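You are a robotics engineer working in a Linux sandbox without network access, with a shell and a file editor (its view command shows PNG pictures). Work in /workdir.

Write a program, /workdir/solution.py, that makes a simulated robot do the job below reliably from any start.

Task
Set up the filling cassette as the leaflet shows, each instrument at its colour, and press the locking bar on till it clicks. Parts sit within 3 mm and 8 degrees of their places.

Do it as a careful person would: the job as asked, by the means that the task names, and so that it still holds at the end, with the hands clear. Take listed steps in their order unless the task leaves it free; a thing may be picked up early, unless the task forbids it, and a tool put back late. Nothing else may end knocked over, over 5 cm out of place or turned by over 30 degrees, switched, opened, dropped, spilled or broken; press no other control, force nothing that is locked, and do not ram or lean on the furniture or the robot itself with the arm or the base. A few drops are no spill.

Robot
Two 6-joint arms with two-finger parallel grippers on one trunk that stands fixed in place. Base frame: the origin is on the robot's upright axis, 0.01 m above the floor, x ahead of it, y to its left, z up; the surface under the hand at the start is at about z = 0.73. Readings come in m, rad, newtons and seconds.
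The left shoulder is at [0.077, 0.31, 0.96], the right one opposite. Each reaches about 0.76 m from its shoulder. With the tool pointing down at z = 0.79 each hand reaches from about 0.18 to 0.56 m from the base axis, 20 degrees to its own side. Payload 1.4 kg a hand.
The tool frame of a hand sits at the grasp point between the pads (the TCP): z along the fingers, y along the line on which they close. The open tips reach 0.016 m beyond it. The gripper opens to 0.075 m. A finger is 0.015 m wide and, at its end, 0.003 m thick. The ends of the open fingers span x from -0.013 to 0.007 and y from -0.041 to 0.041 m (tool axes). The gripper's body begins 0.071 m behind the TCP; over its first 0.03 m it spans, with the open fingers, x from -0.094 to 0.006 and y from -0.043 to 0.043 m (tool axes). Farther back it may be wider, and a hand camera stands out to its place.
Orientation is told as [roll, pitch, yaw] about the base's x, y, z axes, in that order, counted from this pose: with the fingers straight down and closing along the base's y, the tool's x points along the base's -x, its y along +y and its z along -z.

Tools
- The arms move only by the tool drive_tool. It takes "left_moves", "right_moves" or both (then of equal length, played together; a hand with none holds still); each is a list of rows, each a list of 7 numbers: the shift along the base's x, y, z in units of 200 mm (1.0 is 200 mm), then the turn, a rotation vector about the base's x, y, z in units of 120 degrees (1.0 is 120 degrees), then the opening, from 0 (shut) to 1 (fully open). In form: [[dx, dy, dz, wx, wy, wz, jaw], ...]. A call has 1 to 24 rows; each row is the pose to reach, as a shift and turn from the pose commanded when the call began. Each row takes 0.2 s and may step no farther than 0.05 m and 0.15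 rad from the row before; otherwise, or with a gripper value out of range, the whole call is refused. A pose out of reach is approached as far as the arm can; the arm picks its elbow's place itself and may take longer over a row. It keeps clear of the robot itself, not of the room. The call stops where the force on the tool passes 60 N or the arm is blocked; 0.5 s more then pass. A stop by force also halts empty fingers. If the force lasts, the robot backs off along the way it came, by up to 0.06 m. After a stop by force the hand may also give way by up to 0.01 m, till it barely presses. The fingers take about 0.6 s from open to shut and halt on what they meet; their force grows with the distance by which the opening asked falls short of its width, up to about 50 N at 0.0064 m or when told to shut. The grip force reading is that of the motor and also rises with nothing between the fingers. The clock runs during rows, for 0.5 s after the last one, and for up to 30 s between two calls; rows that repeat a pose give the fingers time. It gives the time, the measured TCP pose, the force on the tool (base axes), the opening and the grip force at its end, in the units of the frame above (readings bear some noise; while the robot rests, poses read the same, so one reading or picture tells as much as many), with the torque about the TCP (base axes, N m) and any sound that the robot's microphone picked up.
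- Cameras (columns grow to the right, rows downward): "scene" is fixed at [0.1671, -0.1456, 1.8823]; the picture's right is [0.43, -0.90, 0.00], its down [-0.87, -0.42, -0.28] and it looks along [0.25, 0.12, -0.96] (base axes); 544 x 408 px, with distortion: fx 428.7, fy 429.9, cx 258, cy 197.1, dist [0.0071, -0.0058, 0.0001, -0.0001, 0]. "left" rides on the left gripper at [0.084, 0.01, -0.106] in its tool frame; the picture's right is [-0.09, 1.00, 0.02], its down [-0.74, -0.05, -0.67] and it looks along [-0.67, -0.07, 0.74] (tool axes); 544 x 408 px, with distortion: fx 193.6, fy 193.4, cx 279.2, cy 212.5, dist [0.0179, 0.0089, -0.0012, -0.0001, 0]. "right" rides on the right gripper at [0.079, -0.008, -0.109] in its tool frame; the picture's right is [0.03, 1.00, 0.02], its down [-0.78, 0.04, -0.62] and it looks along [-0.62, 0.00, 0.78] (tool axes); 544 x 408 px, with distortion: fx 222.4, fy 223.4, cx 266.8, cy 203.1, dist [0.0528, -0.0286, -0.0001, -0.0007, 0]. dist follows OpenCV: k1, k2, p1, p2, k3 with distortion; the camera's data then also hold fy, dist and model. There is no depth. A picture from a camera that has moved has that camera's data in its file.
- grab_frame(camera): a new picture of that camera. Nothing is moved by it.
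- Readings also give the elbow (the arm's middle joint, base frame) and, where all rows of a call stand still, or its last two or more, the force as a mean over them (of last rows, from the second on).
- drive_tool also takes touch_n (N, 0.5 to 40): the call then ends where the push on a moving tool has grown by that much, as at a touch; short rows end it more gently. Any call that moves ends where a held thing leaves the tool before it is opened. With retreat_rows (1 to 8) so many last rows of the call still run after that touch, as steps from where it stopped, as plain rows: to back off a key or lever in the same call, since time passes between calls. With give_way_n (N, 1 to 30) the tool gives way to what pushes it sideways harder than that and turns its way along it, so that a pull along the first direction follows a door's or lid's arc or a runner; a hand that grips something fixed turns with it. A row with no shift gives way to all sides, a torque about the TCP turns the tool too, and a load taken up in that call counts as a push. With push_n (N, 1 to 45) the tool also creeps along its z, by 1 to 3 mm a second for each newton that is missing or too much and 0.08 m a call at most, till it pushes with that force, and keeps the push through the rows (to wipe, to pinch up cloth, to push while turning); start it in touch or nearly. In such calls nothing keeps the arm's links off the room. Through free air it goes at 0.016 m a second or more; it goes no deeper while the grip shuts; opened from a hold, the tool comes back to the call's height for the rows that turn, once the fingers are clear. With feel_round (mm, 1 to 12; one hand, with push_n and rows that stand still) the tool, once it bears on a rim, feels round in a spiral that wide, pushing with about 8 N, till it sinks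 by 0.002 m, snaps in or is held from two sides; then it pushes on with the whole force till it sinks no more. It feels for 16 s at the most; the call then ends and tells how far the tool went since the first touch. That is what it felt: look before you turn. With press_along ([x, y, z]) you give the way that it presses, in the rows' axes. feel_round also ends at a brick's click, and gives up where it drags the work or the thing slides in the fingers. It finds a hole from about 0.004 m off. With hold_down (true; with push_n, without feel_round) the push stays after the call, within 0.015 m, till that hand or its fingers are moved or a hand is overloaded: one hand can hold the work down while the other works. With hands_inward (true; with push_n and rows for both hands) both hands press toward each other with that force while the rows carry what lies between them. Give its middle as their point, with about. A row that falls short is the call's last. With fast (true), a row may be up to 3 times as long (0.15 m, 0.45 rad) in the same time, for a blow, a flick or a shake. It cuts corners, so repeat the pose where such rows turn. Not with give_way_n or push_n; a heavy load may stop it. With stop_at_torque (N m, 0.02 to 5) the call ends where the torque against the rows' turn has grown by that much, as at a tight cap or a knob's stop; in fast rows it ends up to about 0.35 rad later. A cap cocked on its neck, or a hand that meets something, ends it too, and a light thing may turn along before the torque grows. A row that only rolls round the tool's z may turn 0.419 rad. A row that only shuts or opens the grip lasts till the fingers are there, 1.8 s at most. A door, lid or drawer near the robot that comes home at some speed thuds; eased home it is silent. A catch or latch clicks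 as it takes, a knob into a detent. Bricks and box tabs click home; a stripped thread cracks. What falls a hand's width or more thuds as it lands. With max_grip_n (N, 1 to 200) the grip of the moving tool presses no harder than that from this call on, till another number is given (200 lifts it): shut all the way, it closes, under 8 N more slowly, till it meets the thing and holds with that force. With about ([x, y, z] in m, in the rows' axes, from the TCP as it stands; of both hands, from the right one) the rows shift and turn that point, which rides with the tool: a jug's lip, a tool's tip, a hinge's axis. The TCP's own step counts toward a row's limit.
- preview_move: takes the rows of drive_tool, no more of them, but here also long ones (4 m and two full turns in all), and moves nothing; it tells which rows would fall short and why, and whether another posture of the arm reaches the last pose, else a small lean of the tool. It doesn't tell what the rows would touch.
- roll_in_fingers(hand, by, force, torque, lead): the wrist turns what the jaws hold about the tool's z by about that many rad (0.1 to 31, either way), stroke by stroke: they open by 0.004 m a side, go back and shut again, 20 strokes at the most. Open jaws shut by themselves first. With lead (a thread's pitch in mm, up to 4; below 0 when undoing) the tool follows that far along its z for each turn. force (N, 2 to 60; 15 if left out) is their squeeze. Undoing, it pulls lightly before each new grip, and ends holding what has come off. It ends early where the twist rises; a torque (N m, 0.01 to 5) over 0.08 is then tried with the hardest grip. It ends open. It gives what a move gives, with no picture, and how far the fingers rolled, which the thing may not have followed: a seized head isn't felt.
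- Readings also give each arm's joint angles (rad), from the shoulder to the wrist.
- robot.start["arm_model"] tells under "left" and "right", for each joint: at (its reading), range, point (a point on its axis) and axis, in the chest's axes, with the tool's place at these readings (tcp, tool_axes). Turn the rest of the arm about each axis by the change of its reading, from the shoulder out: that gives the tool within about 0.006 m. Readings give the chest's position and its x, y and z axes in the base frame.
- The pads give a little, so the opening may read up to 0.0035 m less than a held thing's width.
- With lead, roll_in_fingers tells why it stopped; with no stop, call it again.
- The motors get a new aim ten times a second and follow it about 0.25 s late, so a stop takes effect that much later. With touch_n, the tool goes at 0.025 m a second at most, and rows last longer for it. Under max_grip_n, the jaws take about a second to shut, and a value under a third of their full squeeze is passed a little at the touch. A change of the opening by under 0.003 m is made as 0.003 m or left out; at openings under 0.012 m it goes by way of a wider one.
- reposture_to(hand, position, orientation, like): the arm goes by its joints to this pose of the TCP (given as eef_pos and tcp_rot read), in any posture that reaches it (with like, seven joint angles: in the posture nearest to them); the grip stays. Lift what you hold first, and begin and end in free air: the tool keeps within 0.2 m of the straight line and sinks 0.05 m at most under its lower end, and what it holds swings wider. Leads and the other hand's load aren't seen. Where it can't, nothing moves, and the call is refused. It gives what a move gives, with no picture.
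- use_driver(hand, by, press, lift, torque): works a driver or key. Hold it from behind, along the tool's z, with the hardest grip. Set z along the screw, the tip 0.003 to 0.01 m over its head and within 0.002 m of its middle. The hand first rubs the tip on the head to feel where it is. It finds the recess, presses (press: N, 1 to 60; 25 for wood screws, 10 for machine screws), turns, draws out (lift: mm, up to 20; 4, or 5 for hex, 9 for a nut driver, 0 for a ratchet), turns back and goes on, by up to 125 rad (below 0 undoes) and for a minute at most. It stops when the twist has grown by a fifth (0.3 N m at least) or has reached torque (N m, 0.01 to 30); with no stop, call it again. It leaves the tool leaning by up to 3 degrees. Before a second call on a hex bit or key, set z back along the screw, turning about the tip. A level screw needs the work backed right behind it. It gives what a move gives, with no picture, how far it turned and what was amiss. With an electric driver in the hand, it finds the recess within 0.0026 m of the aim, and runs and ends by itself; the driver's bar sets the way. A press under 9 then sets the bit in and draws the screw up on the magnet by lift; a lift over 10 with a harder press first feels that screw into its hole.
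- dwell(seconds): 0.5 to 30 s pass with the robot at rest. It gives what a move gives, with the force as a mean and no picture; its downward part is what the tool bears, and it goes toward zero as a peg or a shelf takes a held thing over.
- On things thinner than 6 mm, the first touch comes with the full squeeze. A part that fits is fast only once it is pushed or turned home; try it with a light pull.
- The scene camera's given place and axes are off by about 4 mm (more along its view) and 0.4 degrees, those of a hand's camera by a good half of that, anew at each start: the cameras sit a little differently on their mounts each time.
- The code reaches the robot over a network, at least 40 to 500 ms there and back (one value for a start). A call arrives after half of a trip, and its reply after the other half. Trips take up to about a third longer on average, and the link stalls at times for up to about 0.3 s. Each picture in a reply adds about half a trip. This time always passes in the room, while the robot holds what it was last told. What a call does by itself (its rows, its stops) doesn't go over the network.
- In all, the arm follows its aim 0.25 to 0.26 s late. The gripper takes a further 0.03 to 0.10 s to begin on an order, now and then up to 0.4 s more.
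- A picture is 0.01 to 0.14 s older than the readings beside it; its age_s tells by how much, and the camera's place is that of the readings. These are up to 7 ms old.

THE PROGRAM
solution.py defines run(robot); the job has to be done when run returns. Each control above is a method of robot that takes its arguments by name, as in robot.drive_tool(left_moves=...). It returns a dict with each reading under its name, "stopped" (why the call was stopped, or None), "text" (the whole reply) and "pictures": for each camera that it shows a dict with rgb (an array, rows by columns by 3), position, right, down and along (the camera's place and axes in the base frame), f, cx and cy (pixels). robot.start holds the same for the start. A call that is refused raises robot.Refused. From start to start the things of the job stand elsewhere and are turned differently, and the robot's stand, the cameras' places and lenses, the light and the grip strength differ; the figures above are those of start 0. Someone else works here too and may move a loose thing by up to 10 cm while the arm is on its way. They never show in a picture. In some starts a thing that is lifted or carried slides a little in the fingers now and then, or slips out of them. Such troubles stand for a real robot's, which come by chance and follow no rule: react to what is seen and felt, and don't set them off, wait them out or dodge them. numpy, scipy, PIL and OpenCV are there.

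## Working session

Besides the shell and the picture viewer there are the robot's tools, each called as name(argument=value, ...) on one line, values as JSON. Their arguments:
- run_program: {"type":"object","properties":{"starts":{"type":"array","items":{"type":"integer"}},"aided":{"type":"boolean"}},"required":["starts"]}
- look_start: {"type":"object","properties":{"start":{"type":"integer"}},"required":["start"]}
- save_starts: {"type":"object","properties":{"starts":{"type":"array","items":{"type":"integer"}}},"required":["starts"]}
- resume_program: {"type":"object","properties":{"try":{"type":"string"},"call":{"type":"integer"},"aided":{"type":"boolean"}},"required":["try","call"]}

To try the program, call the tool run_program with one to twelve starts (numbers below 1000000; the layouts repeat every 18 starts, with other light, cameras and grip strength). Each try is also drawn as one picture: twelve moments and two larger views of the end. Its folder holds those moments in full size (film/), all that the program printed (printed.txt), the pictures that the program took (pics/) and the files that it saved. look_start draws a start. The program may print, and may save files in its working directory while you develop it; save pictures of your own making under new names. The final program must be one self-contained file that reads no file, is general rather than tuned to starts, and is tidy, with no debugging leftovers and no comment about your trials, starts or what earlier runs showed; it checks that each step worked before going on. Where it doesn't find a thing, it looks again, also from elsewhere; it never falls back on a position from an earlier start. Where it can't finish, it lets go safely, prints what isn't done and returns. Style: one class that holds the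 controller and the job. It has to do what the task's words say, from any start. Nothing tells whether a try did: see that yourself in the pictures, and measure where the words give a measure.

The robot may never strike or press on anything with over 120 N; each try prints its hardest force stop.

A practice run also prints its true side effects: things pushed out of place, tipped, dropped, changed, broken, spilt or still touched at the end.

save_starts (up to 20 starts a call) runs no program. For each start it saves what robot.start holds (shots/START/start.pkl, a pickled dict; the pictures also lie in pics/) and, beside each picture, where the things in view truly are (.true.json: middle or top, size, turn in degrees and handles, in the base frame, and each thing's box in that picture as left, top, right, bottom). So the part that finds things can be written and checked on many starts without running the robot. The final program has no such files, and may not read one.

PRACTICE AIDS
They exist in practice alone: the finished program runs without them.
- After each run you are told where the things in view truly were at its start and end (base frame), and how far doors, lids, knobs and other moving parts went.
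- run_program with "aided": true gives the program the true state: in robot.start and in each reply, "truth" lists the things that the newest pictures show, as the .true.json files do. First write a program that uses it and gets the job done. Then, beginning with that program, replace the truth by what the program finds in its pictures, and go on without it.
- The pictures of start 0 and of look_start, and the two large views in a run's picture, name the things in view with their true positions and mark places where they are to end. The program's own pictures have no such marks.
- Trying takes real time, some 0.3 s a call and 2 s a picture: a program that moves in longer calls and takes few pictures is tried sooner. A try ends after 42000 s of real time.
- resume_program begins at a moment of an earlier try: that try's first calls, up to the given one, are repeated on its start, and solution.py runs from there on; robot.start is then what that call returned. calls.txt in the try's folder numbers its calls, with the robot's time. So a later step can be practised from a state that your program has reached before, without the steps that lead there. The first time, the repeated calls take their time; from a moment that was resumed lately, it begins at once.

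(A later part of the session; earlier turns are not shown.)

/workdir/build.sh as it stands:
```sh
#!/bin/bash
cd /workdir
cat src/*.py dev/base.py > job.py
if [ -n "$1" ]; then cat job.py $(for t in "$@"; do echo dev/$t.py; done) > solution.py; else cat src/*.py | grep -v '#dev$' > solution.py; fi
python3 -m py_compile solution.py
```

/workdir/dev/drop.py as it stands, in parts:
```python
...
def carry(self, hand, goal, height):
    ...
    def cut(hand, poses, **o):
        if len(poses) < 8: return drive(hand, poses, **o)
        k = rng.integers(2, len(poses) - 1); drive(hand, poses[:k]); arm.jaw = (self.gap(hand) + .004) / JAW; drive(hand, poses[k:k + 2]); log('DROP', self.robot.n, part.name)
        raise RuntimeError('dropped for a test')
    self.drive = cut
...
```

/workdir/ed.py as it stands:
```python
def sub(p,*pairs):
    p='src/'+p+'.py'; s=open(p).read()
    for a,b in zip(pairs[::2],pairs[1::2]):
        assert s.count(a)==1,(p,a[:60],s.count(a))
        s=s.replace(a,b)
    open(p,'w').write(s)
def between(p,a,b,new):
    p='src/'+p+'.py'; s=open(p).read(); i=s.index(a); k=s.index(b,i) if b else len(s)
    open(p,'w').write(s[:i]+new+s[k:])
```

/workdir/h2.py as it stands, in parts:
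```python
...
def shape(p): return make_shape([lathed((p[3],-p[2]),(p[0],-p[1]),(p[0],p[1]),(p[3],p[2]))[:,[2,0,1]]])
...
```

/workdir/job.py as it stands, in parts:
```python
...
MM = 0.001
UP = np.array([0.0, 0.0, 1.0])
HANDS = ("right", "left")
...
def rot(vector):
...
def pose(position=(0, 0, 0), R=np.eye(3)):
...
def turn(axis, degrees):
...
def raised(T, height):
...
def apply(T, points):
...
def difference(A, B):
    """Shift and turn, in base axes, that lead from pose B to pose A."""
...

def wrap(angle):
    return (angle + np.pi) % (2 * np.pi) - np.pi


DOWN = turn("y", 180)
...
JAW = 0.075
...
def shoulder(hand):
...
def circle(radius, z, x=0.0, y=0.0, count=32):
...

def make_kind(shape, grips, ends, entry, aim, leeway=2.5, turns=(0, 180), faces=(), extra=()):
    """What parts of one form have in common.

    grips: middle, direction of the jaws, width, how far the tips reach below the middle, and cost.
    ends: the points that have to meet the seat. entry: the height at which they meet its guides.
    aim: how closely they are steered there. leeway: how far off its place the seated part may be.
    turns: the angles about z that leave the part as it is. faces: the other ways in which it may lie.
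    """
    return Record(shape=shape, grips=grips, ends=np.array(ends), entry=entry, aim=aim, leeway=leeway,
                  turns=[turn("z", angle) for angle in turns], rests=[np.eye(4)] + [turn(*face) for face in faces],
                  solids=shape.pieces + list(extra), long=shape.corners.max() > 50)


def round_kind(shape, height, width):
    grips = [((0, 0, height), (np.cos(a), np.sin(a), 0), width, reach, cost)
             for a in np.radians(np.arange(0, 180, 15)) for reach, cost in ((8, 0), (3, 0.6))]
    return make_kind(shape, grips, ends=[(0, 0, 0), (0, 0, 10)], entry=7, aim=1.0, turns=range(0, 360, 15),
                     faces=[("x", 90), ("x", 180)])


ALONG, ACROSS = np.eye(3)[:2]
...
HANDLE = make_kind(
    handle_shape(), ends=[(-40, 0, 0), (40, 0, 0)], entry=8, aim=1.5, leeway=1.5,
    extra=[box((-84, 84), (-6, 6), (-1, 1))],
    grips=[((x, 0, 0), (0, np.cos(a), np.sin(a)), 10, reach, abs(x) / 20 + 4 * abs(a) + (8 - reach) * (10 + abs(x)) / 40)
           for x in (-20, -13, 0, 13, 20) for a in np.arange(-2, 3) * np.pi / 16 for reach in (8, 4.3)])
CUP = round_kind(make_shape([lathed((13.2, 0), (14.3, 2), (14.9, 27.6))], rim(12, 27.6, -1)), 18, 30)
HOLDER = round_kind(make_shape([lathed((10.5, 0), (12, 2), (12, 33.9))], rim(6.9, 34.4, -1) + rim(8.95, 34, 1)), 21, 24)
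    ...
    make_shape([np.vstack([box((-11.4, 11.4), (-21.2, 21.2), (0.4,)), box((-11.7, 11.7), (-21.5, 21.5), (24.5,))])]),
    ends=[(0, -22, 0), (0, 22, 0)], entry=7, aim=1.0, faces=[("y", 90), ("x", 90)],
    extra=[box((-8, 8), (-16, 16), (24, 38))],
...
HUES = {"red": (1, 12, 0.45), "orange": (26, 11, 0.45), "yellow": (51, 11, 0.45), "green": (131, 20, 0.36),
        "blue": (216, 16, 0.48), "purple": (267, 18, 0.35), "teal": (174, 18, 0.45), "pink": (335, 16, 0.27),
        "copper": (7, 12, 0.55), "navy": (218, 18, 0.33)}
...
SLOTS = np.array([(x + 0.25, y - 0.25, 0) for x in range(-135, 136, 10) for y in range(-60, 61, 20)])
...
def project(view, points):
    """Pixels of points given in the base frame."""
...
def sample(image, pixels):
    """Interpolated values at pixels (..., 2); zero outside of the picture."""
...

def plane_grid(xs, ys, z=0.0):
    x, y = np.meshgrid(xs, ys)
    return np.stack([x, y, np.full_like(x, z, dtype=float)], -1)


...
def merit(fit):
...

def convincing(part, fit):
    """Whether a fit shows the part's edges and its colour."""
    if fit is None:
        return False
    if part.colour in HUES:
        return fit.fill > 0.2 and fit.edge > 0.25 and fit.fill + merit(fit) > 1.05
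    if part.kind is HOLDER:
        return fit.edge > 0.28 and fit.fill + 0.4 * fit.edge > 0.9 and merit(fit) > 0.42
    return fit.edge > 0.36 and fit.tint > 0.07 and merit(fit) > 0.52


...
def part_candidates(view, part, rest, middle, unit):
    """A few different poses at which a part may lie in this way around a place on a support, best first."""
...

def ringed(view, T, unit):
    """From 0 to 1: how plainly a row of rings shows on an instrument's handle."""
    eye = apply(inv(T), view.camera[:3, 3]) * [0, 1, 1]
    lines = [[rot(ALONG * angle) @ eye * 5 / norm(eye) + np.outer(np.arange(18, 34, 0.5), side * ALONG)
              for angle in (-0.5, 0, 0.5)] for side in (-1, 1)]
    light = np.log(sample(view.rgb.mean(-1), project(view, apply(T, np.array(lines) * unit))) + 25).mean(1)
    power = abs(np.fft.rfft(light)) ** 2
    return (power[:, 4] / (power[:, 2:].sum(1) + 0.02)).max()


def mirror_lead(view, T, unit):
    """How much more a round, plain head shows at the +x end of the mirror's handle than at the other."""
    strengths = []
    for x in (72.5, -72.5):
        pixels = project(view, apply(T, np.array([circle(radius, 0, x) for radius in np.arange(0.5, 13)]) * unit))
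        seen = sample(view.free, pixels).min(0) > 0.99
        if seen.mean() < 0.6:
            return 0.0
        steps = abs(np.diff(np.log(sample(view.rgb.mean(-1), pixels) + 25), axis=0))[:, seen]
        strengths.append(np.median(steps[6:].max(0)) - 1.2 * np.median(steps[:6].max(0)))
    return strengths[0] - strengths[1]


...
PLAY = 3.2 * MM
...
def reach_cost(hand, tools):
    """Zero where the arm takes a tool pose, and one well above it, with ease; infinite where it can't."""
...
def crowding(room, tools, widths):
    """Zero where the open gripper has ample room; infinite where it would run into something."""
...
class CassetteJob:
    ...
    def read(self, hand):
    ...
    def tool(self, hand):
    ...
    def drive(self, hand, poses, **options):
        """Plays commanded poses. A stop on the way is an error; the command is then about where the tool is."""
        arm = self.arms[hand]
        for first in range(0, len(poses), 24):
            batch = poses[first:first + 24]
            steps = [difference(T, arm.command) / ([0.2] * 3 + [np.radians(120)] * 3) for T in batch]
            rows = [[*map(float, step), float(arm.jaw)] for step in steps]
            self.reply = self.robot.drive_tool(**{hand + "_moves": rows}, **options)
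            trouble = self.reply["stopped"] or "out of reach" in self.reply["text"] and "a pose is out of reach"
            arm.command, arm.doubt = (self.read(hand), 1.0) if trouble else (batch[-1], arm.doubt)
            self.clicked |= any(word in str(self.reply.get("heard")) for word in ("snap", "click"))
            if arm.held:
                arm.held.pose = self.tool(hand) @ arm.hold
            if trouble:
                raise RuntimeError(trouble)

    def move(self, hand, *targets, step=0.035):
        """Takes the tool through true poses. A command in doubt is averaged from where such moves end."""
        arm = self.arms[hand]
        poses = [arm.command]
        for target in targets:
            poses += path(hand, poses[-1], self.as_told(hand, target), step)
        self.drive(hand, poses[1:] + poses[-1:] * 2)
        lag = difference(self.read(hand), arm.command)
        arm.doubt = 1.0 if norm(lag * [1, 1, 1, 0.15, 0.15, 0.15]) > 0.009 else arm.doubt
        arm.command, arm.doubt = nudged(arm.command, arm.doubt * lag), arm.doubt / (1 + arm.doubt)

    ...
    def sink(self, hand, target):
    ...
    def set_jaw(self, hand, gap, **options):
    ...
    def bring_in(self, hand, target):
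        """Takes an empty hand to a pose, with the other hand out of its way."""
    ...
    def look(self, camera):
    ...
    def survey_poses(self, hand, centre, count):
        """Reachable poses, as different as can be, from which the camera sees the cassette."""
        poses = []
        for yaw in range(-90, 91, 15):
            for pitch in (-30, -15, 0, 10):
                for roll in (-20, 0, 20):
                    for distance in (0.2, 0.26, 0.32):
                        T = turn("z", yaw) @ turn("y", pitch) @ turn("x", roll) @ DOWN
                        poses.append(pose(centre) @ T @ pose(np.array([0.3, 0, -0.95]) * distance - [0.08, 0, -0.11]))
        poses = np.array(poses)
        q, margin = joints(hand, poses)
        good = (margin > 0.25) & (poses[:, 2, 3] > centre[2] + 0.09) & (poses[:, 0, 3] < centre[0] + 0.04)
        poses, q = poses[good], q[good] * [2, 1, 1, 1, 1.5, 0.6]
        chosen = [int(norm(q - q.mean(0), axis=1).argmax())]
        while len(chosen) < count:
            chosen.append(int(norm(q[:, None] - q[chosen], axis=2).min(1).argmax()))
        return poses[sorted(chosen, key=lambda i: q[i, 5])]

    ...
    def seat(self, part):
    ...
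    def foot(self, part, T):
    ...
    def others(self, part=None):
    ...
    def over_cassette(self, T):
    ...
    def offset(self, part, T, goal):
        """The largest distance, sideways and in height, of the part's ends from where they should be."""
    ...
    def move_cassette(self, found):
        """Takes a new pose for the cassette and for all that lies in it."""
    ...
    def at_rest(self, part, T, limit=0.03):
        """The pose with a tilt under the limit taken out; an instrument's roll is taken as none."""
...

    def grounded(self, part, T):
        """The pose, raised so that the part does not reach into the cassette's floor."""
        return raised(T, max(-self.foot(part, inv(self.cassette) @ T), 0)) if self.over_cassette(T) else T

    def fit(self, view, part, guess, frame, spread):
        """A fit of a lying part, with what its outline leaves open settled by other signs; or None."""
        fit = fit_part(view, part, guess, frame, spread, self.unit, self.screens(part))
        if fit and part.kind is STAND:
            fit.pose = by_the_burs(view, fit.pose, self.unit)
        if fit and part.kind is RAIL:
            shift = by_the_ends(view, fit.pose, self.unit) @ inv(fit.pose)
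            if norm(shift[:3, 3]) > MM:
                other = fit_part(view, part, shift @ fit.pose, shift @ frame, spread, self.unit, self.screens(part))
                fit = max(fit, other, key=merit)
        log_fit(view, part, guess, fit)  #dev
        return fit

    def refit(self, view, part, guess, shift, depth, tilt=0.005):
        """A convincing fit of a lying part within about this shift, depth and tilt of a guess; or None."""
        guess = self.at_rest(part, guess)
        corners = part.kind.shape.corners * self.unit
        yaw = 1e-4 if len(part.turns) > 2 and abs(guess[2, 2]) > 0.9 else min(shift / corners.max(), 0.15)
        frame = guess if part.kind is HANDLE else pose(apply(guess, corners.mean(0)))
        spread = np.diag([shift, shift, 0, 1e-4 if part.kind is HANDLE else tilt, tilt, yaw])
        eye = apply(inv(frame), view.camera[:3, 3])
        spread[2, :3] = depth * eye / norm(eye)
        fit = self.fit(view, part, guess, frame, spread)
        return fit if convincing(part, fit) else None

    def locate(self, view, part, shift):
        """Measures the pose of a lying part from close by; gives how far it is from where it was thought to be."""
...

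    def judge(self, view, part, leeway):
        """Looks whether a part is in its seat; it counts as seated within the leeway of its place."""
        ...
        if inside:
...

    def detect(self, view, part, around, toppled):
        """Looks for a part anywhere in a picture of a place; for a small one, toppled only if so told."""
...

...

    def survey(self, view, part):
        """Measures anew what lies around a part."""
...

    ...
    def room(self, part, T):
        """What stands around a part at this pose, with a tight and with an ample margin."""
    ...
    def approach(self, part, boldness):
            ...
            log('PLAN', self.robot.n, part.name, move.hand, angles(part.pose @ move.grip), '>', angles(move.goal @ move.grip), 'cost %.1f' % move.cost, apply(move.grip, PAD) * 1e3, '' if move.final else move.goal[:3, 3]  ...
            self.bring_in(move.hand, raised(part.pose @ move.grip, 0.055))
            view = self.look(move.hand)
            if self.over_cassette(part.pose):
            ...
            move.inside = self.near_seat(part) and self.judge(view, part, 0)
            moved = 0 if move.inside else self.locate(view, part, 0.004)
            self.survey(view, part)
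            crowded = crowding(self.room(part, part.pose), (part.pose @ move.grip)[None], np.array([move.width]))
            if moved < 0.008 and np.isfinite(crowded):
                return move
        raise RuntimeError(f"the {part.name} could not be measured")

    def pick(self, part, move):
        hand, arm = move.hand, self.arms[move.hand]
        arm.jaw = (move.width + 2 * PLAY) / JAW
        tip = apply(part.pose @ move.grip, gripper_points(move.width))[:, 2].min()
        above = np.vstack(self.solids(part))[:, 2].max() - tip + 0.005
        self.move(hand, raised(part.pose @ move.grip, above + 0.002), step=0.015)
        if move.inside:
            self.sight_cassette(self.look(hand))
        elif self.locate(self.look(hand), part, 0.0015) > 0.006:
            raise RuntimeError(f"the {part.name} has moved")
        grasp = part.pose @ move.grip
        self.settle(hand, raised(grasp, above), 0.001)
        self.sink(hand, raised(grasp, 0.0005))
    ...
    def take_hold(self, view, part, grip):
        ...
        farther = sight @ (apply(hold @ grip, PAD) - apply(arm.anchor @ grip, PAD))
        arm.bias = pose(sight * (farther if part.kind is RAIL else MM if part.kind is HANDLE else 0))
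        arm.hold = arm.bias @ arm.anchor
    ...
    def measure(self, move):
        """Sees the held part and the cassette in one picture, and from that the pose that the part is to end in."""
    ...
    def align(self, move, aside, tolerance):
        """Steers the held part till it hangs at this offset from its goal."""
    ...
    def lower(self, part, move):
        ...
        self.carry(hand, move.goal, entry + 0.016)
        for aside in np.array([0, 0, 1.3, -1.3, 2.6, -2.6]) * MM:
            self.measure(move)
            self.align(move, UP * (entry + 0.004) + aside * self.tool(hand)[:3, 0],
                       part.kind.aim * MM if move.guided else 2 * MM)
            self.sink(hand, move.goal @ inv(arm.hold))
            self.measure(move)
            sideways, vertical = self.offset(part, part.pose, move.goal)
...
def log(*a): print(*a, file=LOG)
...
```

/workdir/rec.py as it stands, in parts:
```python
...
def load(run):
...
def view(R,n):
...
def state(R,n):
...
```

```bash
cd /workdir && cat > w2.py <<'EOF'
from rec import *
for d in sorted(glob.glob('runs/016*')+glob.glob('runs/013_start1[23]')+glob.glob('runs/013_start17')):
    R=load(d[5:]); s=d[5:]
    for h in HANDS:
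        ns=[n for n in sorted(R.shots) if R.shots[n].name==h and n>45][::12]; fl=[];nz=[];md=[]
        for n in ns:
            v=view(R,n); px=project(v,apply(v.cassette,(SLOTS+[5,0,0])*R.unit)); ok=sample(v.free,px)>.99
            if ok.sum()>30: fl.append(np.median(sample(v.rgb.mean(-1),px)[ok]))
            g=v.rgb.mean(-1); nz.append(np.median(abs(g-cv2.medianBlur(g,3))[v.free>0])*1.48); md.append(np.median(g[v.free>0]))
        s+=' | %s floor %3.0f med %3.0f noise %.1f'%(h[0],np.median(fl),np.median(md),np.median(nz))
    print(s)
EOF
python3 w2.py; python3 rec.py 016_start38 213 215
```

```text
013_start12 | r floor  92 med 109 noise 0.5 | l floor 100 med 105 noise 0.5
013_start13 | r floor 108 med 135 noise 0.5 | l floor  98 med 155 noise 0.9
013_start17 | r floor  89 med 109 noise 1.0 | l floor  75 med  96 noise 0.5
016_start38 | r floor  84 med 125 noise 0.5 | l floor  80 med  99 noise 1.0
016_start39 | r floor  90 med 116 noise 0.5 | l floor 102 med 114 noise 0.5
016_start40 | r floor  98 med 114 noise 0.5 | l floor  87 med 112 noise 1.0
016_start41 | r floor  90 med 106 noise 0.5 | l floor  92 med 103 noise 1.0
016_start42 | r floor 117 med 128 noise 0.5 | l floor 144 med 156 noise 1.0
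016_start43 | r floor 105 med 107 noise 0.5 | l floor 105 med 124 noise 0.5
016_start44 | r floor 117 med 146 noise 0.9 | l floor 102 med 137 noise 0.0
016_start45 | r floor 103 med 136 noise 1.4 | l floor  95 med 140 noise 0.5
016_start46 | r floor 120 med 158 noise 1.4 | l floor 138 med 152 noise 1.0
016_start47 | r floor  69 med 111 noise 1.4 | l floor  85 med 102 noise 0.8
016_start48 | r floor  83 med 105 noise 1.5 | l floor 105 med 117 noise 0.5
016_start49 | r floor  94 med 122 noise 1.4 | l floor  90 med 138 noise 1.0
```

View /workdir/v/a.png

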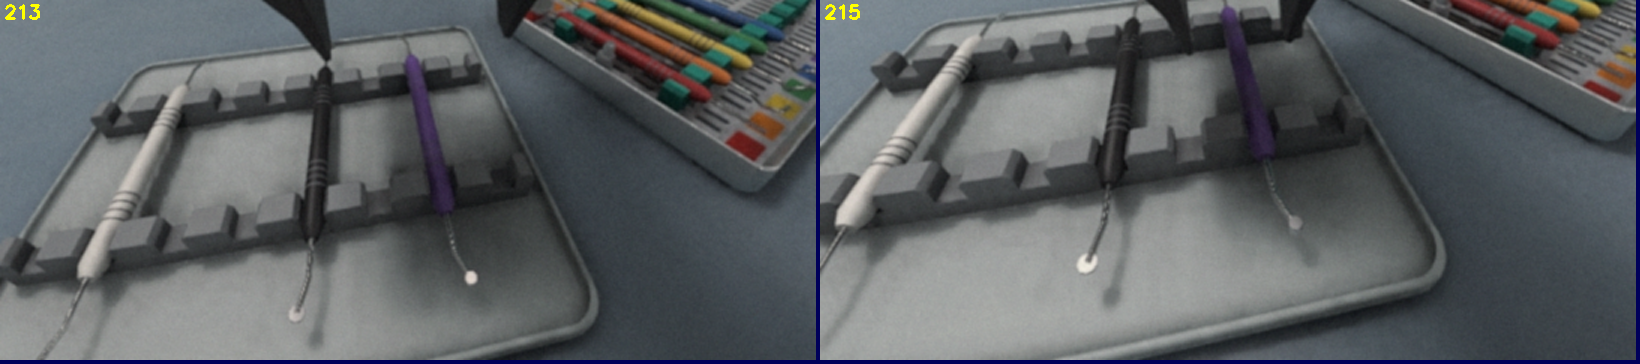

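```bash
cd /workdir && cat b9.py b1.py; ls try.py 2>/dev/null; cat drops.py fin.py
```

```text
from slip import *
from multiprocessing import Pool
import job
cv2.setNumThreads(1)
B=pickle.load(open('b1.pkl','rb'))
def one(k):
    o=B[k]; j,v=state(o['R'],o['n']); p=j.parts[10]; t=true_of(v,10,0); fits=[]; out=[]
    job.log_fit=lambda v,p,g,f: fits.append(f)
    j.detect(v,p,o['aim'],True)
    for f in fits:
        if not f or f.edge<.27 or f.share<.5 or not j.possible(p,f.pose): continue
        T=f.pose; eye=apply(inv(T),v.camera[:3,3]); a=np.arctan2(eye[1],eye[0])+np.arcsin(np.linspace(-.8,.8,13))
        pts=np.array([[(12*np.cos(b),12*np.sin(b),z) for b in a] for z in np.linspace(7,29,8)])*j.unit; px=project(v,apply(T,pts))
        rgb=sample(v.rgb,px); L=np.log(rgb.mean(-1)+25); prof=np.median(L,0); sat=np.median((rgb.max(-1)-rgb.min(-1))/(rgb.max(-1)+12))
        e=f.edges; ag=agreement(*match_edges(v,e)); sec=np.array([np.average(ag,weights=e.weights*~e.drawn*np.maximum(e.normals@[np.cos(b),np.sin(b)],0)**4+1e-9) for b in np.arange(8)*np.pi/4])
        d=norm((apply(T,UP*17*j.unit)-t['centre'])[:2])*1e3 if t else 999
        out.append((k,d,f.edge,f.tint,f.fill,f.share,T[2,2],np.median(abs(np.diff(prof))),np.mean(abs(L-prof)),sat,sec.min(),np.sort(sec)[:4].mean(),abs(np.cos(np.radians(t['tilt']))-T[2,2]) if t else 9,np.average(ag,weights=e.weights*e.drawn+1e-9),j.foot(p,T)-j.table,*T.ravel()))
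    return out
with Pool(2) as P: r=sum(P.map(one,[k for k,o in enumerate(B) if o['i']==10],1),[])
np.save('b9.npy',np.array(r))
# collects the search pictures of lost parts: run, picture, part index, aim
from slip import *
import re
out=[]
for d in sorted(glob.glob('runs/014*'))+['runs/013_start13','runs/013_start17',]+sorted(glob.glob('runs/016*')):
    R=load(d[5:]); names=[p.name for p in make_parts()]; L=open(d+'/log.txt').read().split('\n'); n=0; per={}
    for k,l in enumerate(L):
        m=re.match(r' search (.*) \[(.*)\]',l)
        if not m: continue
        w=L[k+1].split()
        if w[0]!='fit': continue
        n=int(w[1]); v=R.shots[n]; i=next(i for i in range(14) if names[i]==m[1] and v.parts[i][0] is None); aim=np.array(m[2].split(),float)/1e3
        if n<50 and i!=2 and i!=8 and i!=9 and i!=0: continue
        if n<50: out+=[dict(run=d[5:],n=n,i=x,aim=aim,first=1,R=Record(shots={n:v},unit=R.unit,table=R.table,arms=R.arms)) for x in {2:(8,9),0:(10,12)}.get(i,(i,))]; continue
        t=true_of(v,i,np.r_[aim,R.table]); key=(i,t and tuple(np.round(np.array(t['centre'])*100)))
        per[key]=per.get(key,0)+1
        if per[key]<=(8 if i in (8,9,10) else 2): out.append(dict(run=d[5:],n=n,i=i,aim=aim,R=Record(shots={n:v},unit=R.unit,table=R.table,arms=R.arms)))
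pickle.dump(out,open('b1.pkl','wb')); print(len(out),np.bincount([o['i'] for o in out]))
# each test drop: where the part fell (cassette frame, mm), and how the recovery went
from slip import *
import re
for d in sorted(glob.glob('runs/'+sys.argv[1]+'*')):
    R=load(d[5:]); L=open(d+'/log.txt').read().split('\n'); names=[p.name for p in make_parts()]; ok=[]; print('==',d[5:])
    for i,l in enumerate(L):
        m=re.match(r'DROP (\d+) (.*)',l)
        if not m: continue
        n,name=int(m[1]),m[2]; k=names.index(name); out=''; good=False
        for l in L[i+2:]:
            w=l.split()
            if not w: continue
            if w[0]=='search': out+='S'
            elif w[0]=='found': out+='f'
            elif w[0]=='PLAN': out+='P' if l.count('[')==1 else 'R'
            elif w[0]=='down': out+='d'
            elif w[0]=='SETBACK': out+='!'+(w[1] if out.count('!')<2 else '')+' '.join(l.replace(name,'').replace('the ','').replace('is ','').split()[2:4])[:9]+' '
            elif w[0]=='JUDGE' and 'True' in l or 'snap' in l: good=True; break
            elif w[0]=='GIVEUP': break
        v=R.shots[min(x for x in R.shots if x>n)]; h=R.calls[n-1][2]; near=np.array(h['left_eef_pos' if 'left_moves' in R.calls[n-1][1] else 'right_eef_pos'])
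        t=next((t for x in sorted(R.shots) if x>n and (t:=true_of(R.shots[x],k,near))),None); c=next(c_ for x in sorted(R.shots) if x>n and (c_:=thing(R.shots[x],"filling")))
        where=t and '%s y%d t%d'%((apply(inv(pose(np.r_[c['centre'][:2],c['foot_top_z'][0]])@turn('z',c['yaw'])),t['centre'])/R.unit).round().astype(int),(t['yaw']-c['yaw'])%180,t['tilt'])
        out=re.sub('S{5,}',lambda m:'S%d'%len(m[0]),out)
        if good: ok.append(name[:3]+(' t%d'%t['tilt'] if t['tilt']>40 and not 1<k<10 else '')+'!'*out.count('!'))
        else: print(' ',n,name[:6],re.sub(' +',' ',where),out[:120])
    print('  ok:',*ok)
# true end offsets in the cassette frame (mm) vs. the program's own verdicts
from slip import *
import re
for d in sorted(glob.glob('runs/'+sys.argv[1]+'*')):
    R=load(d[5:]); v=R.shots[max(R.shots)]; c=thing(v,'filling'); u=c['size'][0]/290; L=open(d+'/log.txt').read()
    C=pose(c['centre'])@turn('z',c['yaw']); P=make_parts(); E=[]
    for i,p in enumerate(P):
        t=true_of(v,i,apply(C,p.place*u)); E.append((apply(inv(C),t['centre'])-p.place*u)[:2]*1e3 if t else [99,99])
    E=np.array(E); J=[]
    for i in range(2,10):
        m=re.findall(r'JUDGE (\d+) %s True \[ *(\S+)'%P[i].name,L)
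        if m: s=np.sign(apply(inv(R.shots[int(m[0][0])].cassette),R.shots[int(m[0][0])].camera[:3,3])[1]); J.append([E[i,1],float(m[0][1]),float(m[-1][1]),s])
    J=np.array(J)
    if len(J): print(d[-2:],'true',J[:,0],'first-true %.1f last-true %.1f side %.1f'%((J[:,1]-J[:,0]).mean(),(J[:,2]-J[:,0]).mean(),J[:,3].mean()),'rails/bar y %.1f'%E[[0,1,13],1][abs(E[[0,1,13],1])<5].mean(),'small',*E[10:13])
```

```bash
cd /workdir && cat > w3.py <<'EOF'
# judge scores: seat filled vs seat empty
from rec import *
import job
from multiprocessing import Pool
cv2.setNumThreads(1)
def one(d):
    R=load(d[5:]); out=[]
    ns=sorted({int(l.split()[1]) for l in open(d+'/log.txt') if 'JUDGE' in l})
    for n in ns:
        j,v=state(R,n); nx=[m for m in sorted(R.shots) if m>n][0]; j.move_cassette(R.shots[nx].cassette)
        for i in (6,7,8,9,10,11):
            p=j.parts[i]; seat=j.seat(p); x,y=project(v,seat[:3,3])
            if not (140<x<400 and 40<y<300): continue
            there=p.pose is not None and norm(p.pose[:3,3]-seat[:3,3])<.01
            f=j.fit(v,p,seat,seat,np.diag([0.002, 0.0015, 5e-5, 15*5e-5, 15*5e-5, 0.015]))
            if f: out.append((i,there,f.edge,f.tint,f.fill))
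    return out
with Pool(2) as P: r=np.array(sum(P.map(one,sorted(glob.glob('runs/016*')+glob.glob('runs/013*'))),[]))
np.set_printoptions(precision=2)
for i in (6,7,8,9,10,11):
  for t in (1,0):
    a=r[(r[:,0]==i)&(r[:,1]==t)][:,2:]; q=[0,5,50] if t else [50,95,100]
    print(i,t,len(a),'e',np.percentile(a[:,0],q),'t',np.percentile(a[:,1],q),'f',np.percentile(a[:,2],q),'m',np.percentile(a[:,0]+a[:,1],q))
EOF
./build.sh full; OMP_NUM_THREADS=1 python3 w3.py
```

```text
6 1 252 e [0.35 0.38 0.49] t [0.13 0.25 0.38] f [0.46 0.56 0.78] m [0.52 0.68 0.87]
6 0 164 e [0.28 0.39 0.48] t [-0.    0.    0.02] f [0.   0.01 0.02] m [0.27 0.39 0.48]
7 1 251 e [0.28 0.33 0.45] t [0.19 0.28 0.36] f [0.46 0.56 0.7 ] m [0.58 0.64 0.81]
7 0 153 e [0.28 0.37 0.41] t [-0.    0.    0.02] f [0.   0.01 0.02] m [0.27 0.37 0.41]
8 1 226 e [0.46 0.62 0.74] t [0.15 0.24 0.36] f [0.48 0.65 0.81] m [0.68 0.89 1.1 ]
8 0 144 e [0.28 0.38 0.5 ] t [0.06 0.12 0.19] f [0.35 0.42 0.45] m [0.33 0.48 0.6 ]
9 1 178 e [0.36 0.56 0.72] t [0.08 0.21 0.33] f [0.32 0.38 0.46] m [0.53 0.77 1.04]
9 0 150 e [0.29 0.43 0.47] t [0.02 0.12 0.14] f [0.13 0.2  0.25] m [0.33 0.43 0.47]
10 1 88 e [0.57 0.66 0.78] t [-0.06  0.05  0.23] f [0.64 0.68 0.83] m [0.51 0.74 0.97]
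10 0 65 e [0.27 0.39 0.42] t [-0.36  0.11  0.12] f [0.42 0.88 0.88] m [-0.05  0.41  0.45]
11 1 89 e [0.33 0.62 0.74] t [-0.3   0.16  0.25] f [0.39 0.61 0.84] m [0.35 0.86 0.99]
11 0 153 e [0.3  0.38 0.41] t [0. 0. 0.] f [0. 0. 0.] m [0.3  0.38 0.41]
```

```bash
cd /workdir && cat > w4.py <<'EOF'
from rec import *
import re
seen=0
for d in sorted(glob.glob('runs/014*')):
    R=load(d[5:])
    for i,(n,k,r) in enumerate(R.calls):
        if 'out of reach' in r['text']:
            seen+=1
            if seen%4==1 and seen<30: print(d[5:],i+1,len(k.get('left_moves',k.get('right_moves'))),r['stopped'],[l[:260] for l in r['text'].split('\n') if 'reach' in l])
print(seen)
EOF
python3 w4.py
```

```text
014_start1 2910 7 None ['right hand out of reach, approached as far as the arm can: row 3 (row 3: the arm is stretched; short by 0.005 m and 0.017 rad)']
014_start11 1236 8 None ['right hand out of reach, approached as far as the arm can: row 1 (row 1: joint 6 at its end (1 is at the shoulder); short by 0.001 m and 0.087 rad)']
014_start3 1778 13 None ['right hand out of reach, approached as far as the arm can: row 8 (row 8: joint 6 at its end (1 is at the shoulder); short by 0.004 m and 0.105 rad)']
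014_start4 196 24 None ["left hand out of reach, approached as far as the arm can: row 18 (row 18: the arm can't take that pose from this posture; short by 0.002 m and 0.052 rad)"]
014_start4 206 4 None ["left hand out of reach, approached as far as the arm can: row 1 (row 1: the arm can't take that pose from this posture; short by 0.017 m and 0.017 rad)"]
19
```

```bash
cd /workdir && cat > p1.py <<'EOF'
from ed import *
sub('1a_geo','''def wrap(angle):''','''def distance(A, B, lever):
    """How far apart two poses are; a turn counts by how far it moves a point at the lever's length."""
    return norm(difference(A, B) * [1, 1, 1, lever, lever, lever])


def wrap(angle):''')
sub('1b_shapes','def make_kind(shape, grips, ends, entry, aim, leeway=2.5, turns=(0, 180), faces=(), extra=()):',
 'def make_kind(shape, grips, ends, entry, aim, leeway=2.5, looms=0.0, turns=(0, 180), faces=(), extra=()):',
 '''    turns: the angles''','''    looms: how much nearer than it is the held part looks, since its outline blurs outward.
    turns: the angles''',
 'aim=aim, leeway=leeway,\n','aim=aim, leeway=leeway, looms=looms,\n',
 '''entry=7, aim=1.0, turns=range(0, 360, 15),
                     faces=''','''entry=7, aim=1.0, looms=2.0,
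                     turns=range(0, 360, 15), faces=''',
 'aim=1.5, leeway=1.5,','aim=1.5, leeway=1.5, looms=1.0,',
 '''    grips=[((x, 0, 0), (0, np.cos(a), np.sin(a)), 10, reach, abs(x) / 20 + 4 * abs(a) + (8 - reach) * (10 + abs(x)) / 40)
''','''    grips=[((x, 0, 0), (0, np.cos(a), np.sin(a)), 10, reach,
            abs(x) / 20 + 4 * abs(a) + (8 - reach) * (10 + abs(x)) / 40)
''',
 'entry=7, aim=1.0, faces=[("y", 90)','entry=7, aim=1.0, looms=0.7, faces=[("y", 90)')
sub('2a_vis','''def plane_grid(''','''def brightness(view, points):
    return np.log(sample(view.rgb.mean(-1), project(view, points)) + 25)


def plane_grid(''')
sub('2b_parts','''def convincing(part, fit):
    """Whether a fit shows the part's edges and its colour."""''','''def convincing(part, fit, ease=0.0):
    """Whether a fit shows the part's edges and its colour; the ease counts as so much more of its edges."""''',
'''    if part.colour in HUES:
        return fit.fill > 0.2 and fit.edge > 0.25 and fit.fill + merit(fit) > 1.05
    if part.kind is HOLDER:
        return fit.edge > 0.28 and fit.fill + 0.4 * fit.edge > 0.9 and merit(fit) > 0.42
    return fit.edge > 0.36 and fit.tint > 0.07 and merit(fit) > 0.52
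''','''    edge = fit.edge + ease
    if part.colour in HUES:
        return fit.fill > 0.2 and edge > 0.25 and fit.fill + edge + fit.tint > 1.05 - ease
    if part.kind is HOLDER:
        return edge > 0.28 and fit.fill + 0.4 * edge > 0.9 and edge + fit.tint > 0.42
    return edge > 0.36 and fit.tint > 0.07 - ease / 4 and edge + fit.tint > 0.52
''',
'''        pixels = project(view, apply(T, np.array([circle(radius, 0, x) for radius in np.arange(0.5, 13)]) * unit))
        seen = sample(view.free, pixels).min(0) > 0.99
''','''        points = apply(T, np.array([circle(radius, 0, x) for radius in np.arange(0.5, 13)]) * unit)
        seen = sample(view.free, project(view, points)).min(0) > 0.99
''','abs(np.diff(np.log(sample(view.rgb.mean(-1), pixels) + 25), axis=0))','abs(np.diff(brightness(view, points), axis=0))')
between('2b_parts','def ringed(','def mirror_lead','''def telltale(view, part, fit, unit):
    """From 0 to 1: how plainly a part without a hue shows its rings or, the holder, the shading of its round wall."""
    if part.colour in HUES:
        return 1.0
    eye = apply(inv(fit.pose), view.camera[:3, 3])
    if part.kind is HOLDER:
        angles = np.arctan2(eye[1], eye[0]) + np.arcsin(np.linspace(-0.8, 0.8, 13))
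        wall = np.array([[rot(UP * angle) @ [12, 0, z] for angle in angles] for z in range(7, 30, 3)])
        shading = np.median(abs(np.diff(np.median(brightness(view, apply(fit.pose, wall * unit)), axis=0))))
        return min(max(shading / 0.025, (fit.tint - fit.fill + 0.8) / 0.1), 1.0)
    front = eye * [0, 5, 5] / norm(eye[1:])
    lines = np.array([[rot(ALONG * angle) @ front + np.outer(np.arange(18, 34, 0.5), side * ALONG)
                       for angle in (-0.5, 0, 0.5)] for side in (-1, 1)])
    power = abs(np.fft.rfft(brightness(view, apply(fit.pose, lines * unit)).mean(1))) ** 2
    return min(2 * (power[:, 4] / (power[:, 2:].sum(1) + 0.02)).max(), 1.0)


''')
sub('3a_job','''            trouble = self.reply["stopped"] or "out of reach" in self.reply["text"] and "a pose is out of reach"
''','''            short = "out of reach" in self.reply["text"] and distance(self.read(hand), batch[-1], 0.15) > 0.012
            trouble = "a pose is out of reach" if short else self.reply["stopped"]
''','norm(lag * [1, 1, 1, 0.15, 0.15, 0.15]) > 0.009','distance(self.read(hand), arm.command, 0.15) > 0.009',
 'for distance in (0.2, 0.26, 0.32):','for away in (0.2, 0.26, 0.32):','-0.95]) * distance -','-0.95]) * away -')
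between('3b_job','    def grounded(','    def fit(','''    def grounded(self, view, part, T):
        """The pose, drawn toward the camera till the part does not reach into the cassette's floor or the table."""
        floor = self.cassette if self.over_cassette(T) else pose(UP * (self.table - 0.5 * MM))
        sight = view.camera[:3, 3] - T[:3, 3]
        return pose(sight / sight[2] * max(-self.foot(part, inv(floor) @ T), 0)) @ T

''')
sub('3b_job','depth, tilt=0.005):','depth, tilt=0.005, ease=0.0):','''        fit = self.fit(view, part, guess, frame, spread)
        return fit if convincing(part, fit) else None''','''        fit = self.fit(view, part, guess, frame, spread)
        return fit if convincing(part, fit, ease) else None''')
between('3b_job','    def locate(','    def judge(','''    def locate(self, view, part, just_seen=False):
        """Measures the pose of a lying part from close by. Unless it was just seen, it may also lie in another way."""
        shift, ease = (0.0015, 0.13) if just_seen else (0.004, 0.03)
        before, level = part.pose, self.at_rest(part, part.pose, 0.5)
        depth = 0.0015 + 1.5 * shift
        fits = [self.refit(view, part, level, shift, depth, ease=ease)]
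        if not fits[0] or fits[0].edge < 0.6 or not np.allclose(level, self.at_rest(part, before)):
            fits += [self.refit(view, part, level, 2 * shift, depth),
                     self.refit(view, part, before, shift, depth, 30 * shift, ease)]
            if not just_seen and any(fits) and part.kind is not HANDLE:
                fits.append(self.detect(view, part, before[:2, 3], True, 0.04))
        best = fits[np.argmax([merit(fit) - 0.05 * rank for rank, fit in enumerate(fits)])]
        if best is None:
            part.last, part.pose = before if part.last is None else part.last, None
            raise RuntimeError(f"the {part.name} is not where it was")
        part.last = part.pose = self.grounded(view, part, best.pose)

''')
between('3b_job','    def detect(','    def survey(','''    def detect(self, view, part, around, toppled, radius=0.4):
        """The best fit of a part within a radius of a place, or None. A small one stands upright unless so told."""
        best, lead = None, -np.inf
        starts = [T for rest in part.kind.rests[:None if toppled or part.kind.long else 1]
                  for height in (16, 3) if part.kind is HANDLE or height < 9
                  for T in part_candidates(view, part, rest, np.r_[around, self.table + height * self.unit], self.unit)]
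        for T in starts:
            away = norm(T[:2, 3] - around)
            for tilt in (0.005, 0.15)[:1 + toppled] if away < radius else ():
                fit = self.refit(view, part, T, 0.004 if part.kind.long else 0.0055, 0.004 + 0.03 * tilt, tilt)
                if fit and fit.share > (0.5 if toppled else 0.7) and self.possible(part, fit.pose):
                    score = merit(fit) + 0.2 * (fit.pose[2, 2] > 0.7) - 0.7 * tilt
                    score += 0.35 * telltale(view, part, fit, self.unit)
                    if score > 0.92 and score - away > lead:
                        best, lead = fit, score - away
        return best

    def possible(self, part, T):
        """Whether a part could lie at this pose: about on the table, within reach, and not where another part is."""
        middle = apply(T, part.kind.shape.corners.mean(0) * self.unit)
        for other in self.others(part):
            corners, own = other.kind.shape.corners, apply(inv(other.pose), middle) / self.unit
            margin = 10 if other.colour == part.colour or not (part.kind.long or other.kind.long) else 2
            if (abs(own - np.clip(own, corners.min(0), corners.max(0)))).sum() < margin:
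                return False
        if any(self.offset(part, T, mirage)[0] < 0.02 for mirage in part.mirages):
            return False
        reach = min(norm((middle - shoulder(hand))[:2]) for hand in HANDS)
        return reach < 0.72 and -0.008 < self.foot(part, T) - self.table < 0.04

    def adopt(self, view, part, fit):
        """Takes a fit as the part's pose. The mirror counts as found only when it shows at which end its head is."""
        part.pose = fit and self.grounded(view, part, self.at_rest(part, fit.pose))
        if fit and len(part.turns) == 1:
            lead = mirror_lead(view, part.pose, self.unit)
            lead += 0 if part.last is None else 0.06 * part.pose[:3, 0] @ part.last[:3, 0]
            log('    mirror', lead)  #dev
            part.pose = None if abs(lead) < 0.04 else part.pose @ turn("z", 0 if lead > 0 else 180)
        if part.pose is not None: log('  found', view.n, part.name, part.pose[:3, 3] * 1e3, part.pose[2, :3])  #dev

    def look_at(self, aim, away, heading=0):
        """A picture of a place on the table by the hand that gets there best; None if neither does."""
        poses, costs = [], []
        for yaw in range(-90, 91, 15):
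            for pitch in range(-20, 31, 10):
                T = pose(aim) @ turn("z", yaw) @ turn("y", -pitch) @ DOWN
                poses.append(T @ pose(np.array([0.33, 0, -0.94]) * away - [0.08, 0, -0.11]))
                too_low = poses[-1][2, 3] < self.table + 0.08
                costs.append(abs(pitch + 5) / 20 + abs(yaw - heading) / 60 + 100 * too_low)
        costs = np.array([costs + reach_cost(hand, np.array(poses)) for hand in HANDS])
        costs += [[norm(self.tool(hand)[:2, 3] - aim[:2])] for hand in HANDS]
        if costs.min() > 100:
            return None
        side, index = np.unravel_index(costs.argmin(), costs.shape)
        self.bring_in(HANDS[side], poses[index])
        return self.look(HANDS[side])

    def confirm(self, first, part):
        """Looks at a find from another side too, and keeps the pose that fits both pictures best, if there is one."""
        found, heading = part.pose, np.degrees(np.arctan2(-first.tool[0, 1], first.tool[1, 1]))
        second = self.look_at(found[:3, 3], 0.19, heading - np.copysign(55, heading))
        if second:
            rival = self.detect(second, part, found[:2, 3], True, 0.04)
            pairs = [[self.refit(view, part, T, 0.003, 0.006, tilt, 0.03) for view in (first, second)]
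                     for T in [found] + ([rival.pose] if rival else []) for tilt in (0.005, 0.1)]
            best = max(pairs, key=lambda fits: sum(map(merit, fits)))
            self.adopt(second, part, best[0] and best[1])
            part.mirages += [found] if part.pose is None else []

    def search(self, part):
        """Looks where the part was last, or beside its fellows, and from there on over the table."""
        fellows = [other for other in self.parts if (other.kind is HANDLE) == (part.kind is HANDLE)]
        places = [np.array([x, y]) for x in (0.3, 0.42, 0.54) for y in np.arange(-0.54, 0.5, 0.17)]
        lost, visited, part.mirages = part.last is not None, [], []
        for count in range(16):
            near = [other.pose[:2, 3] for other in fellows if other.pose is not None and not other.seated]
            likely = self.cassette[:2, 3] + ([0, 0.3] if part.kind is HANDLE else [0.02, -0.32])
            likely = part.last[:2, 3] if lost else np.mean(near, 0) if near else likely
            fresh = [p for p in [likely + [x, 0] for x in (0, 0.07, -0.075)] + places
                     if all(norm((p - seen) * [1, 0.6]) > 0.05 for seen in visited)]
            place = min(fresh or places, key=lambda p: norm(p - likely))
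            visited.append(place)
            away = 0.27 if part.kind is HANDLE and (count or not lost) else 0.22
            view = self.look_at(np.r_[place, self.table + 0.02], away, self.chance.normal(0, 30) * (count > 1))
            log(' search', part.name, place * 1e3)  #dev
            for other in fellows if view else ():
                if other.pose is None:
                    self.adopt(view, other, self.detect(view, other, place, other is part and (lost or count > 6)))
            if part.pose is not None and lost:
                self.confirm(view, part)
            if part.pose is not None:
                return
        raise RuntimeError(f"the {part.name} was not found")

''')
sub('3c_job','''            self.bring_in(move.hand, raised(part.pose @ move.grip, 0.055))
''','''            planned = part.pose @ move.grip
            self.bring_in(move.hand, raised(planned, 0.055))
''','''            moved = 0 if move.inside else self.locate(view, part, 0.004)
            self.survey(view, part)
            crowded = crowding(self.room(part, part.pose), (part.pose @ move.grip)[None], np.array([move.width]))
            if moved < 0.008 and np.isfinite(crowded):
''','''            if not move.inside:
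                self.locate(view, part)
            self.survey(view, part)
            grasp = part.pose @ move.grip
            crowded = crowding(self.room(part, part.pose), grasp[None], np.array([move.width]))
            if distance(grasp, planned, 0.05) < 0.01 and np.isfinite(crowded):
''','''        arm.jaw = (move.width + 2 * PLAY) / JAW
''','''        self.set_jaw(hand, move.width + 2 * PLAY)
''','''        hand, arm = move.hand, self.arms[move.hand]
        self.set_jaw''','''        hand, planned = move.hand, part.pose @ move.grip
        self.set_jaw''','''        tip = apply(part.pose @ move.grip, gripper''','''        tip = apply(planned, gripper''',
'raised(part.pose @ move.grip, above + 0.002)','raised(planned, above + 0.002)',
'''        elif self.locate(self.look(hand), part, 0.0015) > 0.006:
            raise RuntimeError(f"the {part.name} has moved")
        grasp = part.pose @ move.grip
''','''        else:
            self.locate(self.look(hand), part, just_seen=True)
        grasp = part.pose @ move.grip
        if distance(grasp, planned, 0.04) > 0.0075:
            raise RuntimeError(f"the {part.name} has moved")
''','MM if part.kind is HANDLE else 0))','part.kind.looms * MM))',
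'''        for aside in np.array([0, 0, 1.3, -1.3, 2.6, -2.6]) * MM:
            self.measure(move)
            self.align(move, UP * (entry + 0.004) + aside * self.tool(hand)[:3, 0],
                       part.kind.aim * MM if move.guided else 2 * MM)
            self.sink(hand, move.goal @ inv(arm.hold))
''','''        for aside in np.outer([0, 0, 1.5, -1.5, 3, -3], self.tool(hand)[:3, 0] * [MM, MM, 0]):
            self.measure(move)
            self.align(move, UP * (entry + 0.004) + aside, part.kind.aim * MM if move.guided else 2 * MM)
            self.sink(hand, pose(aside) @ move.goal @ inv(arm.hold))
''','self.locate(view, part, 0.004)','self.locate(view, part)')
EOF
python3 p1.py && sed -i "s/        raise RuntimeError('dropped for a test')/        arm.held = None; raise RuntimeError('dropped for a test')/" dev/drop.py && ./build.sh full && sed -i 's/j.detect(v,p,o\[.aim.\],True); mid/j.adopt(v,p,j.detect(v,p,o["aim"],True)); mid/' b3.py && time OMP_NUM_THREADS=1 python3 b3.py 8,9,10 wg
```

```text
white {'hit': 67, 'miss': 1, 'wrong': 11, 'ghost': 3, 'none': 20} 1.5 s
  60 ghost 11:51 e.71 t.38 f.83 s.7 z.0 h14 d12
  73 ghost 11:554 e.51 t.24 f.39 s.5 z-.0 h-1 d172
  392 ghost 46:49 e.48 t.16 f.64 s1.0 z-.0 h14 d59
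  5 wrong 1:50 e.39 t.14 f.60 s1.0 z.0 h16 d51 | -
  56 wrong 11:45 e.64 t.38 f.76 s1.0 z.0 h14 d12 | -
  58 wrong 11:47 e.66 t.38 f.76 s1.0 z-.0 h14 d12 | -
  212 wrong 7:39 e.65 t.33 f.82 s1.0 z.0 h6 d17 | -
  242 wrong 8:47 e.57 t.29 f.81 s.6 z.0 h2 d16 | e.54 t.28 f.77 s.6 z.0 h16
  245 wrong 8:51 e.75 t.31 f.77 s.5 z.0 h7 d13 | -
  320 wrong 13:439 e.48 t.24 f.78 s1.0 z.0 h3 d12 | e.46 t.24 f.76 s1.0 z-.1 h10
  332 wrong 38:39 e.55 t.30 f.85 s.9 z-.0 h3 d29 | -
  368 wrong 43:39 e.53 t.28 f.84 s1.0 z.0 h4 d19 | -
  383 wrong 45:44 e.46 t.16 f.63 s1.0 z-.0 h13 d53 | -
  397 wrong 47:46 e.61 t.35 f.76 s1.0 z.0 h12 d12 | -
black {'hit': 30, 'miss': 0, 'wrong': 3, 'ghost': 20, 'none': 9} 1.4 s
  32 ghost 1:2827 e.46 t.20 f.55 s.9 z.0 h0 d403
  33 ghost 1:2831 e.45 t.19 f.54 s.9 z.0 h3 d398
  34 ghost 1:2835 e.39 t.20 f.55 s.8 z.0 h7 d401
  35 ghost 1:2839 e.38 t.20 f.53 s.8 z-.0 h13 d342
  36 ghost 1:2843 e.44 t.19 f.54 s.8 z.0 h2 d401
  37 ghost 1:2847 e.37 t.20 f.54 s.8 z-.0 h9 d342
  188 ghost 5:435 e.40 t.15 f.42 s1.0 z.0 h0 d142
  189 ghost 5:439 e.45 t.24 f.71 s1.0 z.0 h17 d300
  191 ghost 5:447 e.42 t.16 f.43 s1.0 z.0 h-4 d141
  192 ghost 5:451 e.41 t.16 f.44 s.9 z-.0 h1 d142
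  219 ghost 7:384 e.42 t.23 f.64 s1.0 z.0 h13 d397
  221 ghost 7:390 e.42 t.25 f.73 s1.0 z.0 h3 d360
  223 ghost 7:396 e.44 t.19 f.25 s1.0 z.1 h23 d243
  225 ghost 7:404 e.44 t.23 f.66 s1.0 z.0 h5 d400
  226 ghost 7:408 e.45 t.24 f.67 s1.0 z.0 h4 d427
  261 ghost 8:543 e.42 t.21 f.70 s1.0 z.0 h5 d413
  262 ghost 8:547 e.45 t.16 f.24 s.7 z.0 h5 d198
  264 ghost 8:553 e.49 t.25 f.76 s1.0 z.0 h18 d350
  267 ghost 8:563 e.41 t.21 f.69 s1.0 z.0 h5 d444
  268 ghost 8:567 e.48 t.18 f.25 s.6 z-.0 h1 d198
  195 wrong 5:463 e.50 t.25 f.56 s1.0 z.0 h17 d135 | e.76 t.32 f.44 s.9 z.0 h20
  324 wrong 17:39 e.70 t.44 f.74 s1.0 z.0 h13 d13 | -
  333 wrong 38:39 e.53 t.30 f.72 s1.0 z-.0 h5 d23 | -
pellet {'hit': 26, 'miss': 10, 'wrong': 7, 'ghost': 12, 'none': 32} 7.2 s
  43 ghost 1:2883 e.70 t-.09 f.71 s.5 z-.0 h2 d178
  45 ghost 1:2891 e.53 t.14 f.94 s.5 z.0 h3 d181
  46 ghost 1:2895 e.66 t-.02 f.78 s.6 z-.0 h3 d382
  54 ghost 11:36 e.64 t.18 f.86 s1.0 z1.0 h6 d13
  134 ghost 3:1453 e.29 t.15 f.88 s1.0 z1.0 h0 d292
  210 ghost 7:36 e.54 t.17 f.88 s.6 z1.0 h4 d15
  296 ghost 9:581 e.60 t.06 f.86 s.6 z-.0 h2 d347
  297 ghost 9:583 e.37 t.17 f.91 s1.0 z1.0 h2 d292
  298 ghost 9:591 e.61 t.07 f.88 s.7 z-.0 h3 d343
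  300 ghost 9:618 e.45 t.15 f.91 s1.0 z1.0 h2 d307
  301 ghost 9:626 e.44 t.15 f.91 s1.0 z1.0 h2 d312
  366 ghost 43:36 e.51 t.21 f.94 s.6 z1.0 h4 d15
  131 wrong 3:1447 e.62 t.02 f.82 s1.0 z.0 h5 d199 | -
  133 wrong 3:1451 e.59 t.01 f.81 s.6 z.0 h6 d186 | -
  321 wrong 17:36 e.66 t.05 f.85 s.5 z-1.0 h2 d19 | -
  328 wrong 17:392 e.35 t.12 f.88 s1.0 z1.0 h11 d81 | e.56 t.04 f.84 s1.0 z-.0 h5
  329 wrong 17:398 e.35 t.11 f.88 s1.0 z1.0 h4 d89 | e.59 t.02 f.82 s.6 z.0 h2
  330 wrong 38:36 e.52 t.13 f.90 s.6 z1.0 h4 d16 | -
  395 wrong 47:37 e.48 t.12 f.85 s1.0 z1.0 h4 d12 | -
real	7m14.665s
user	13m30.385s
sys	0m47.775s
```

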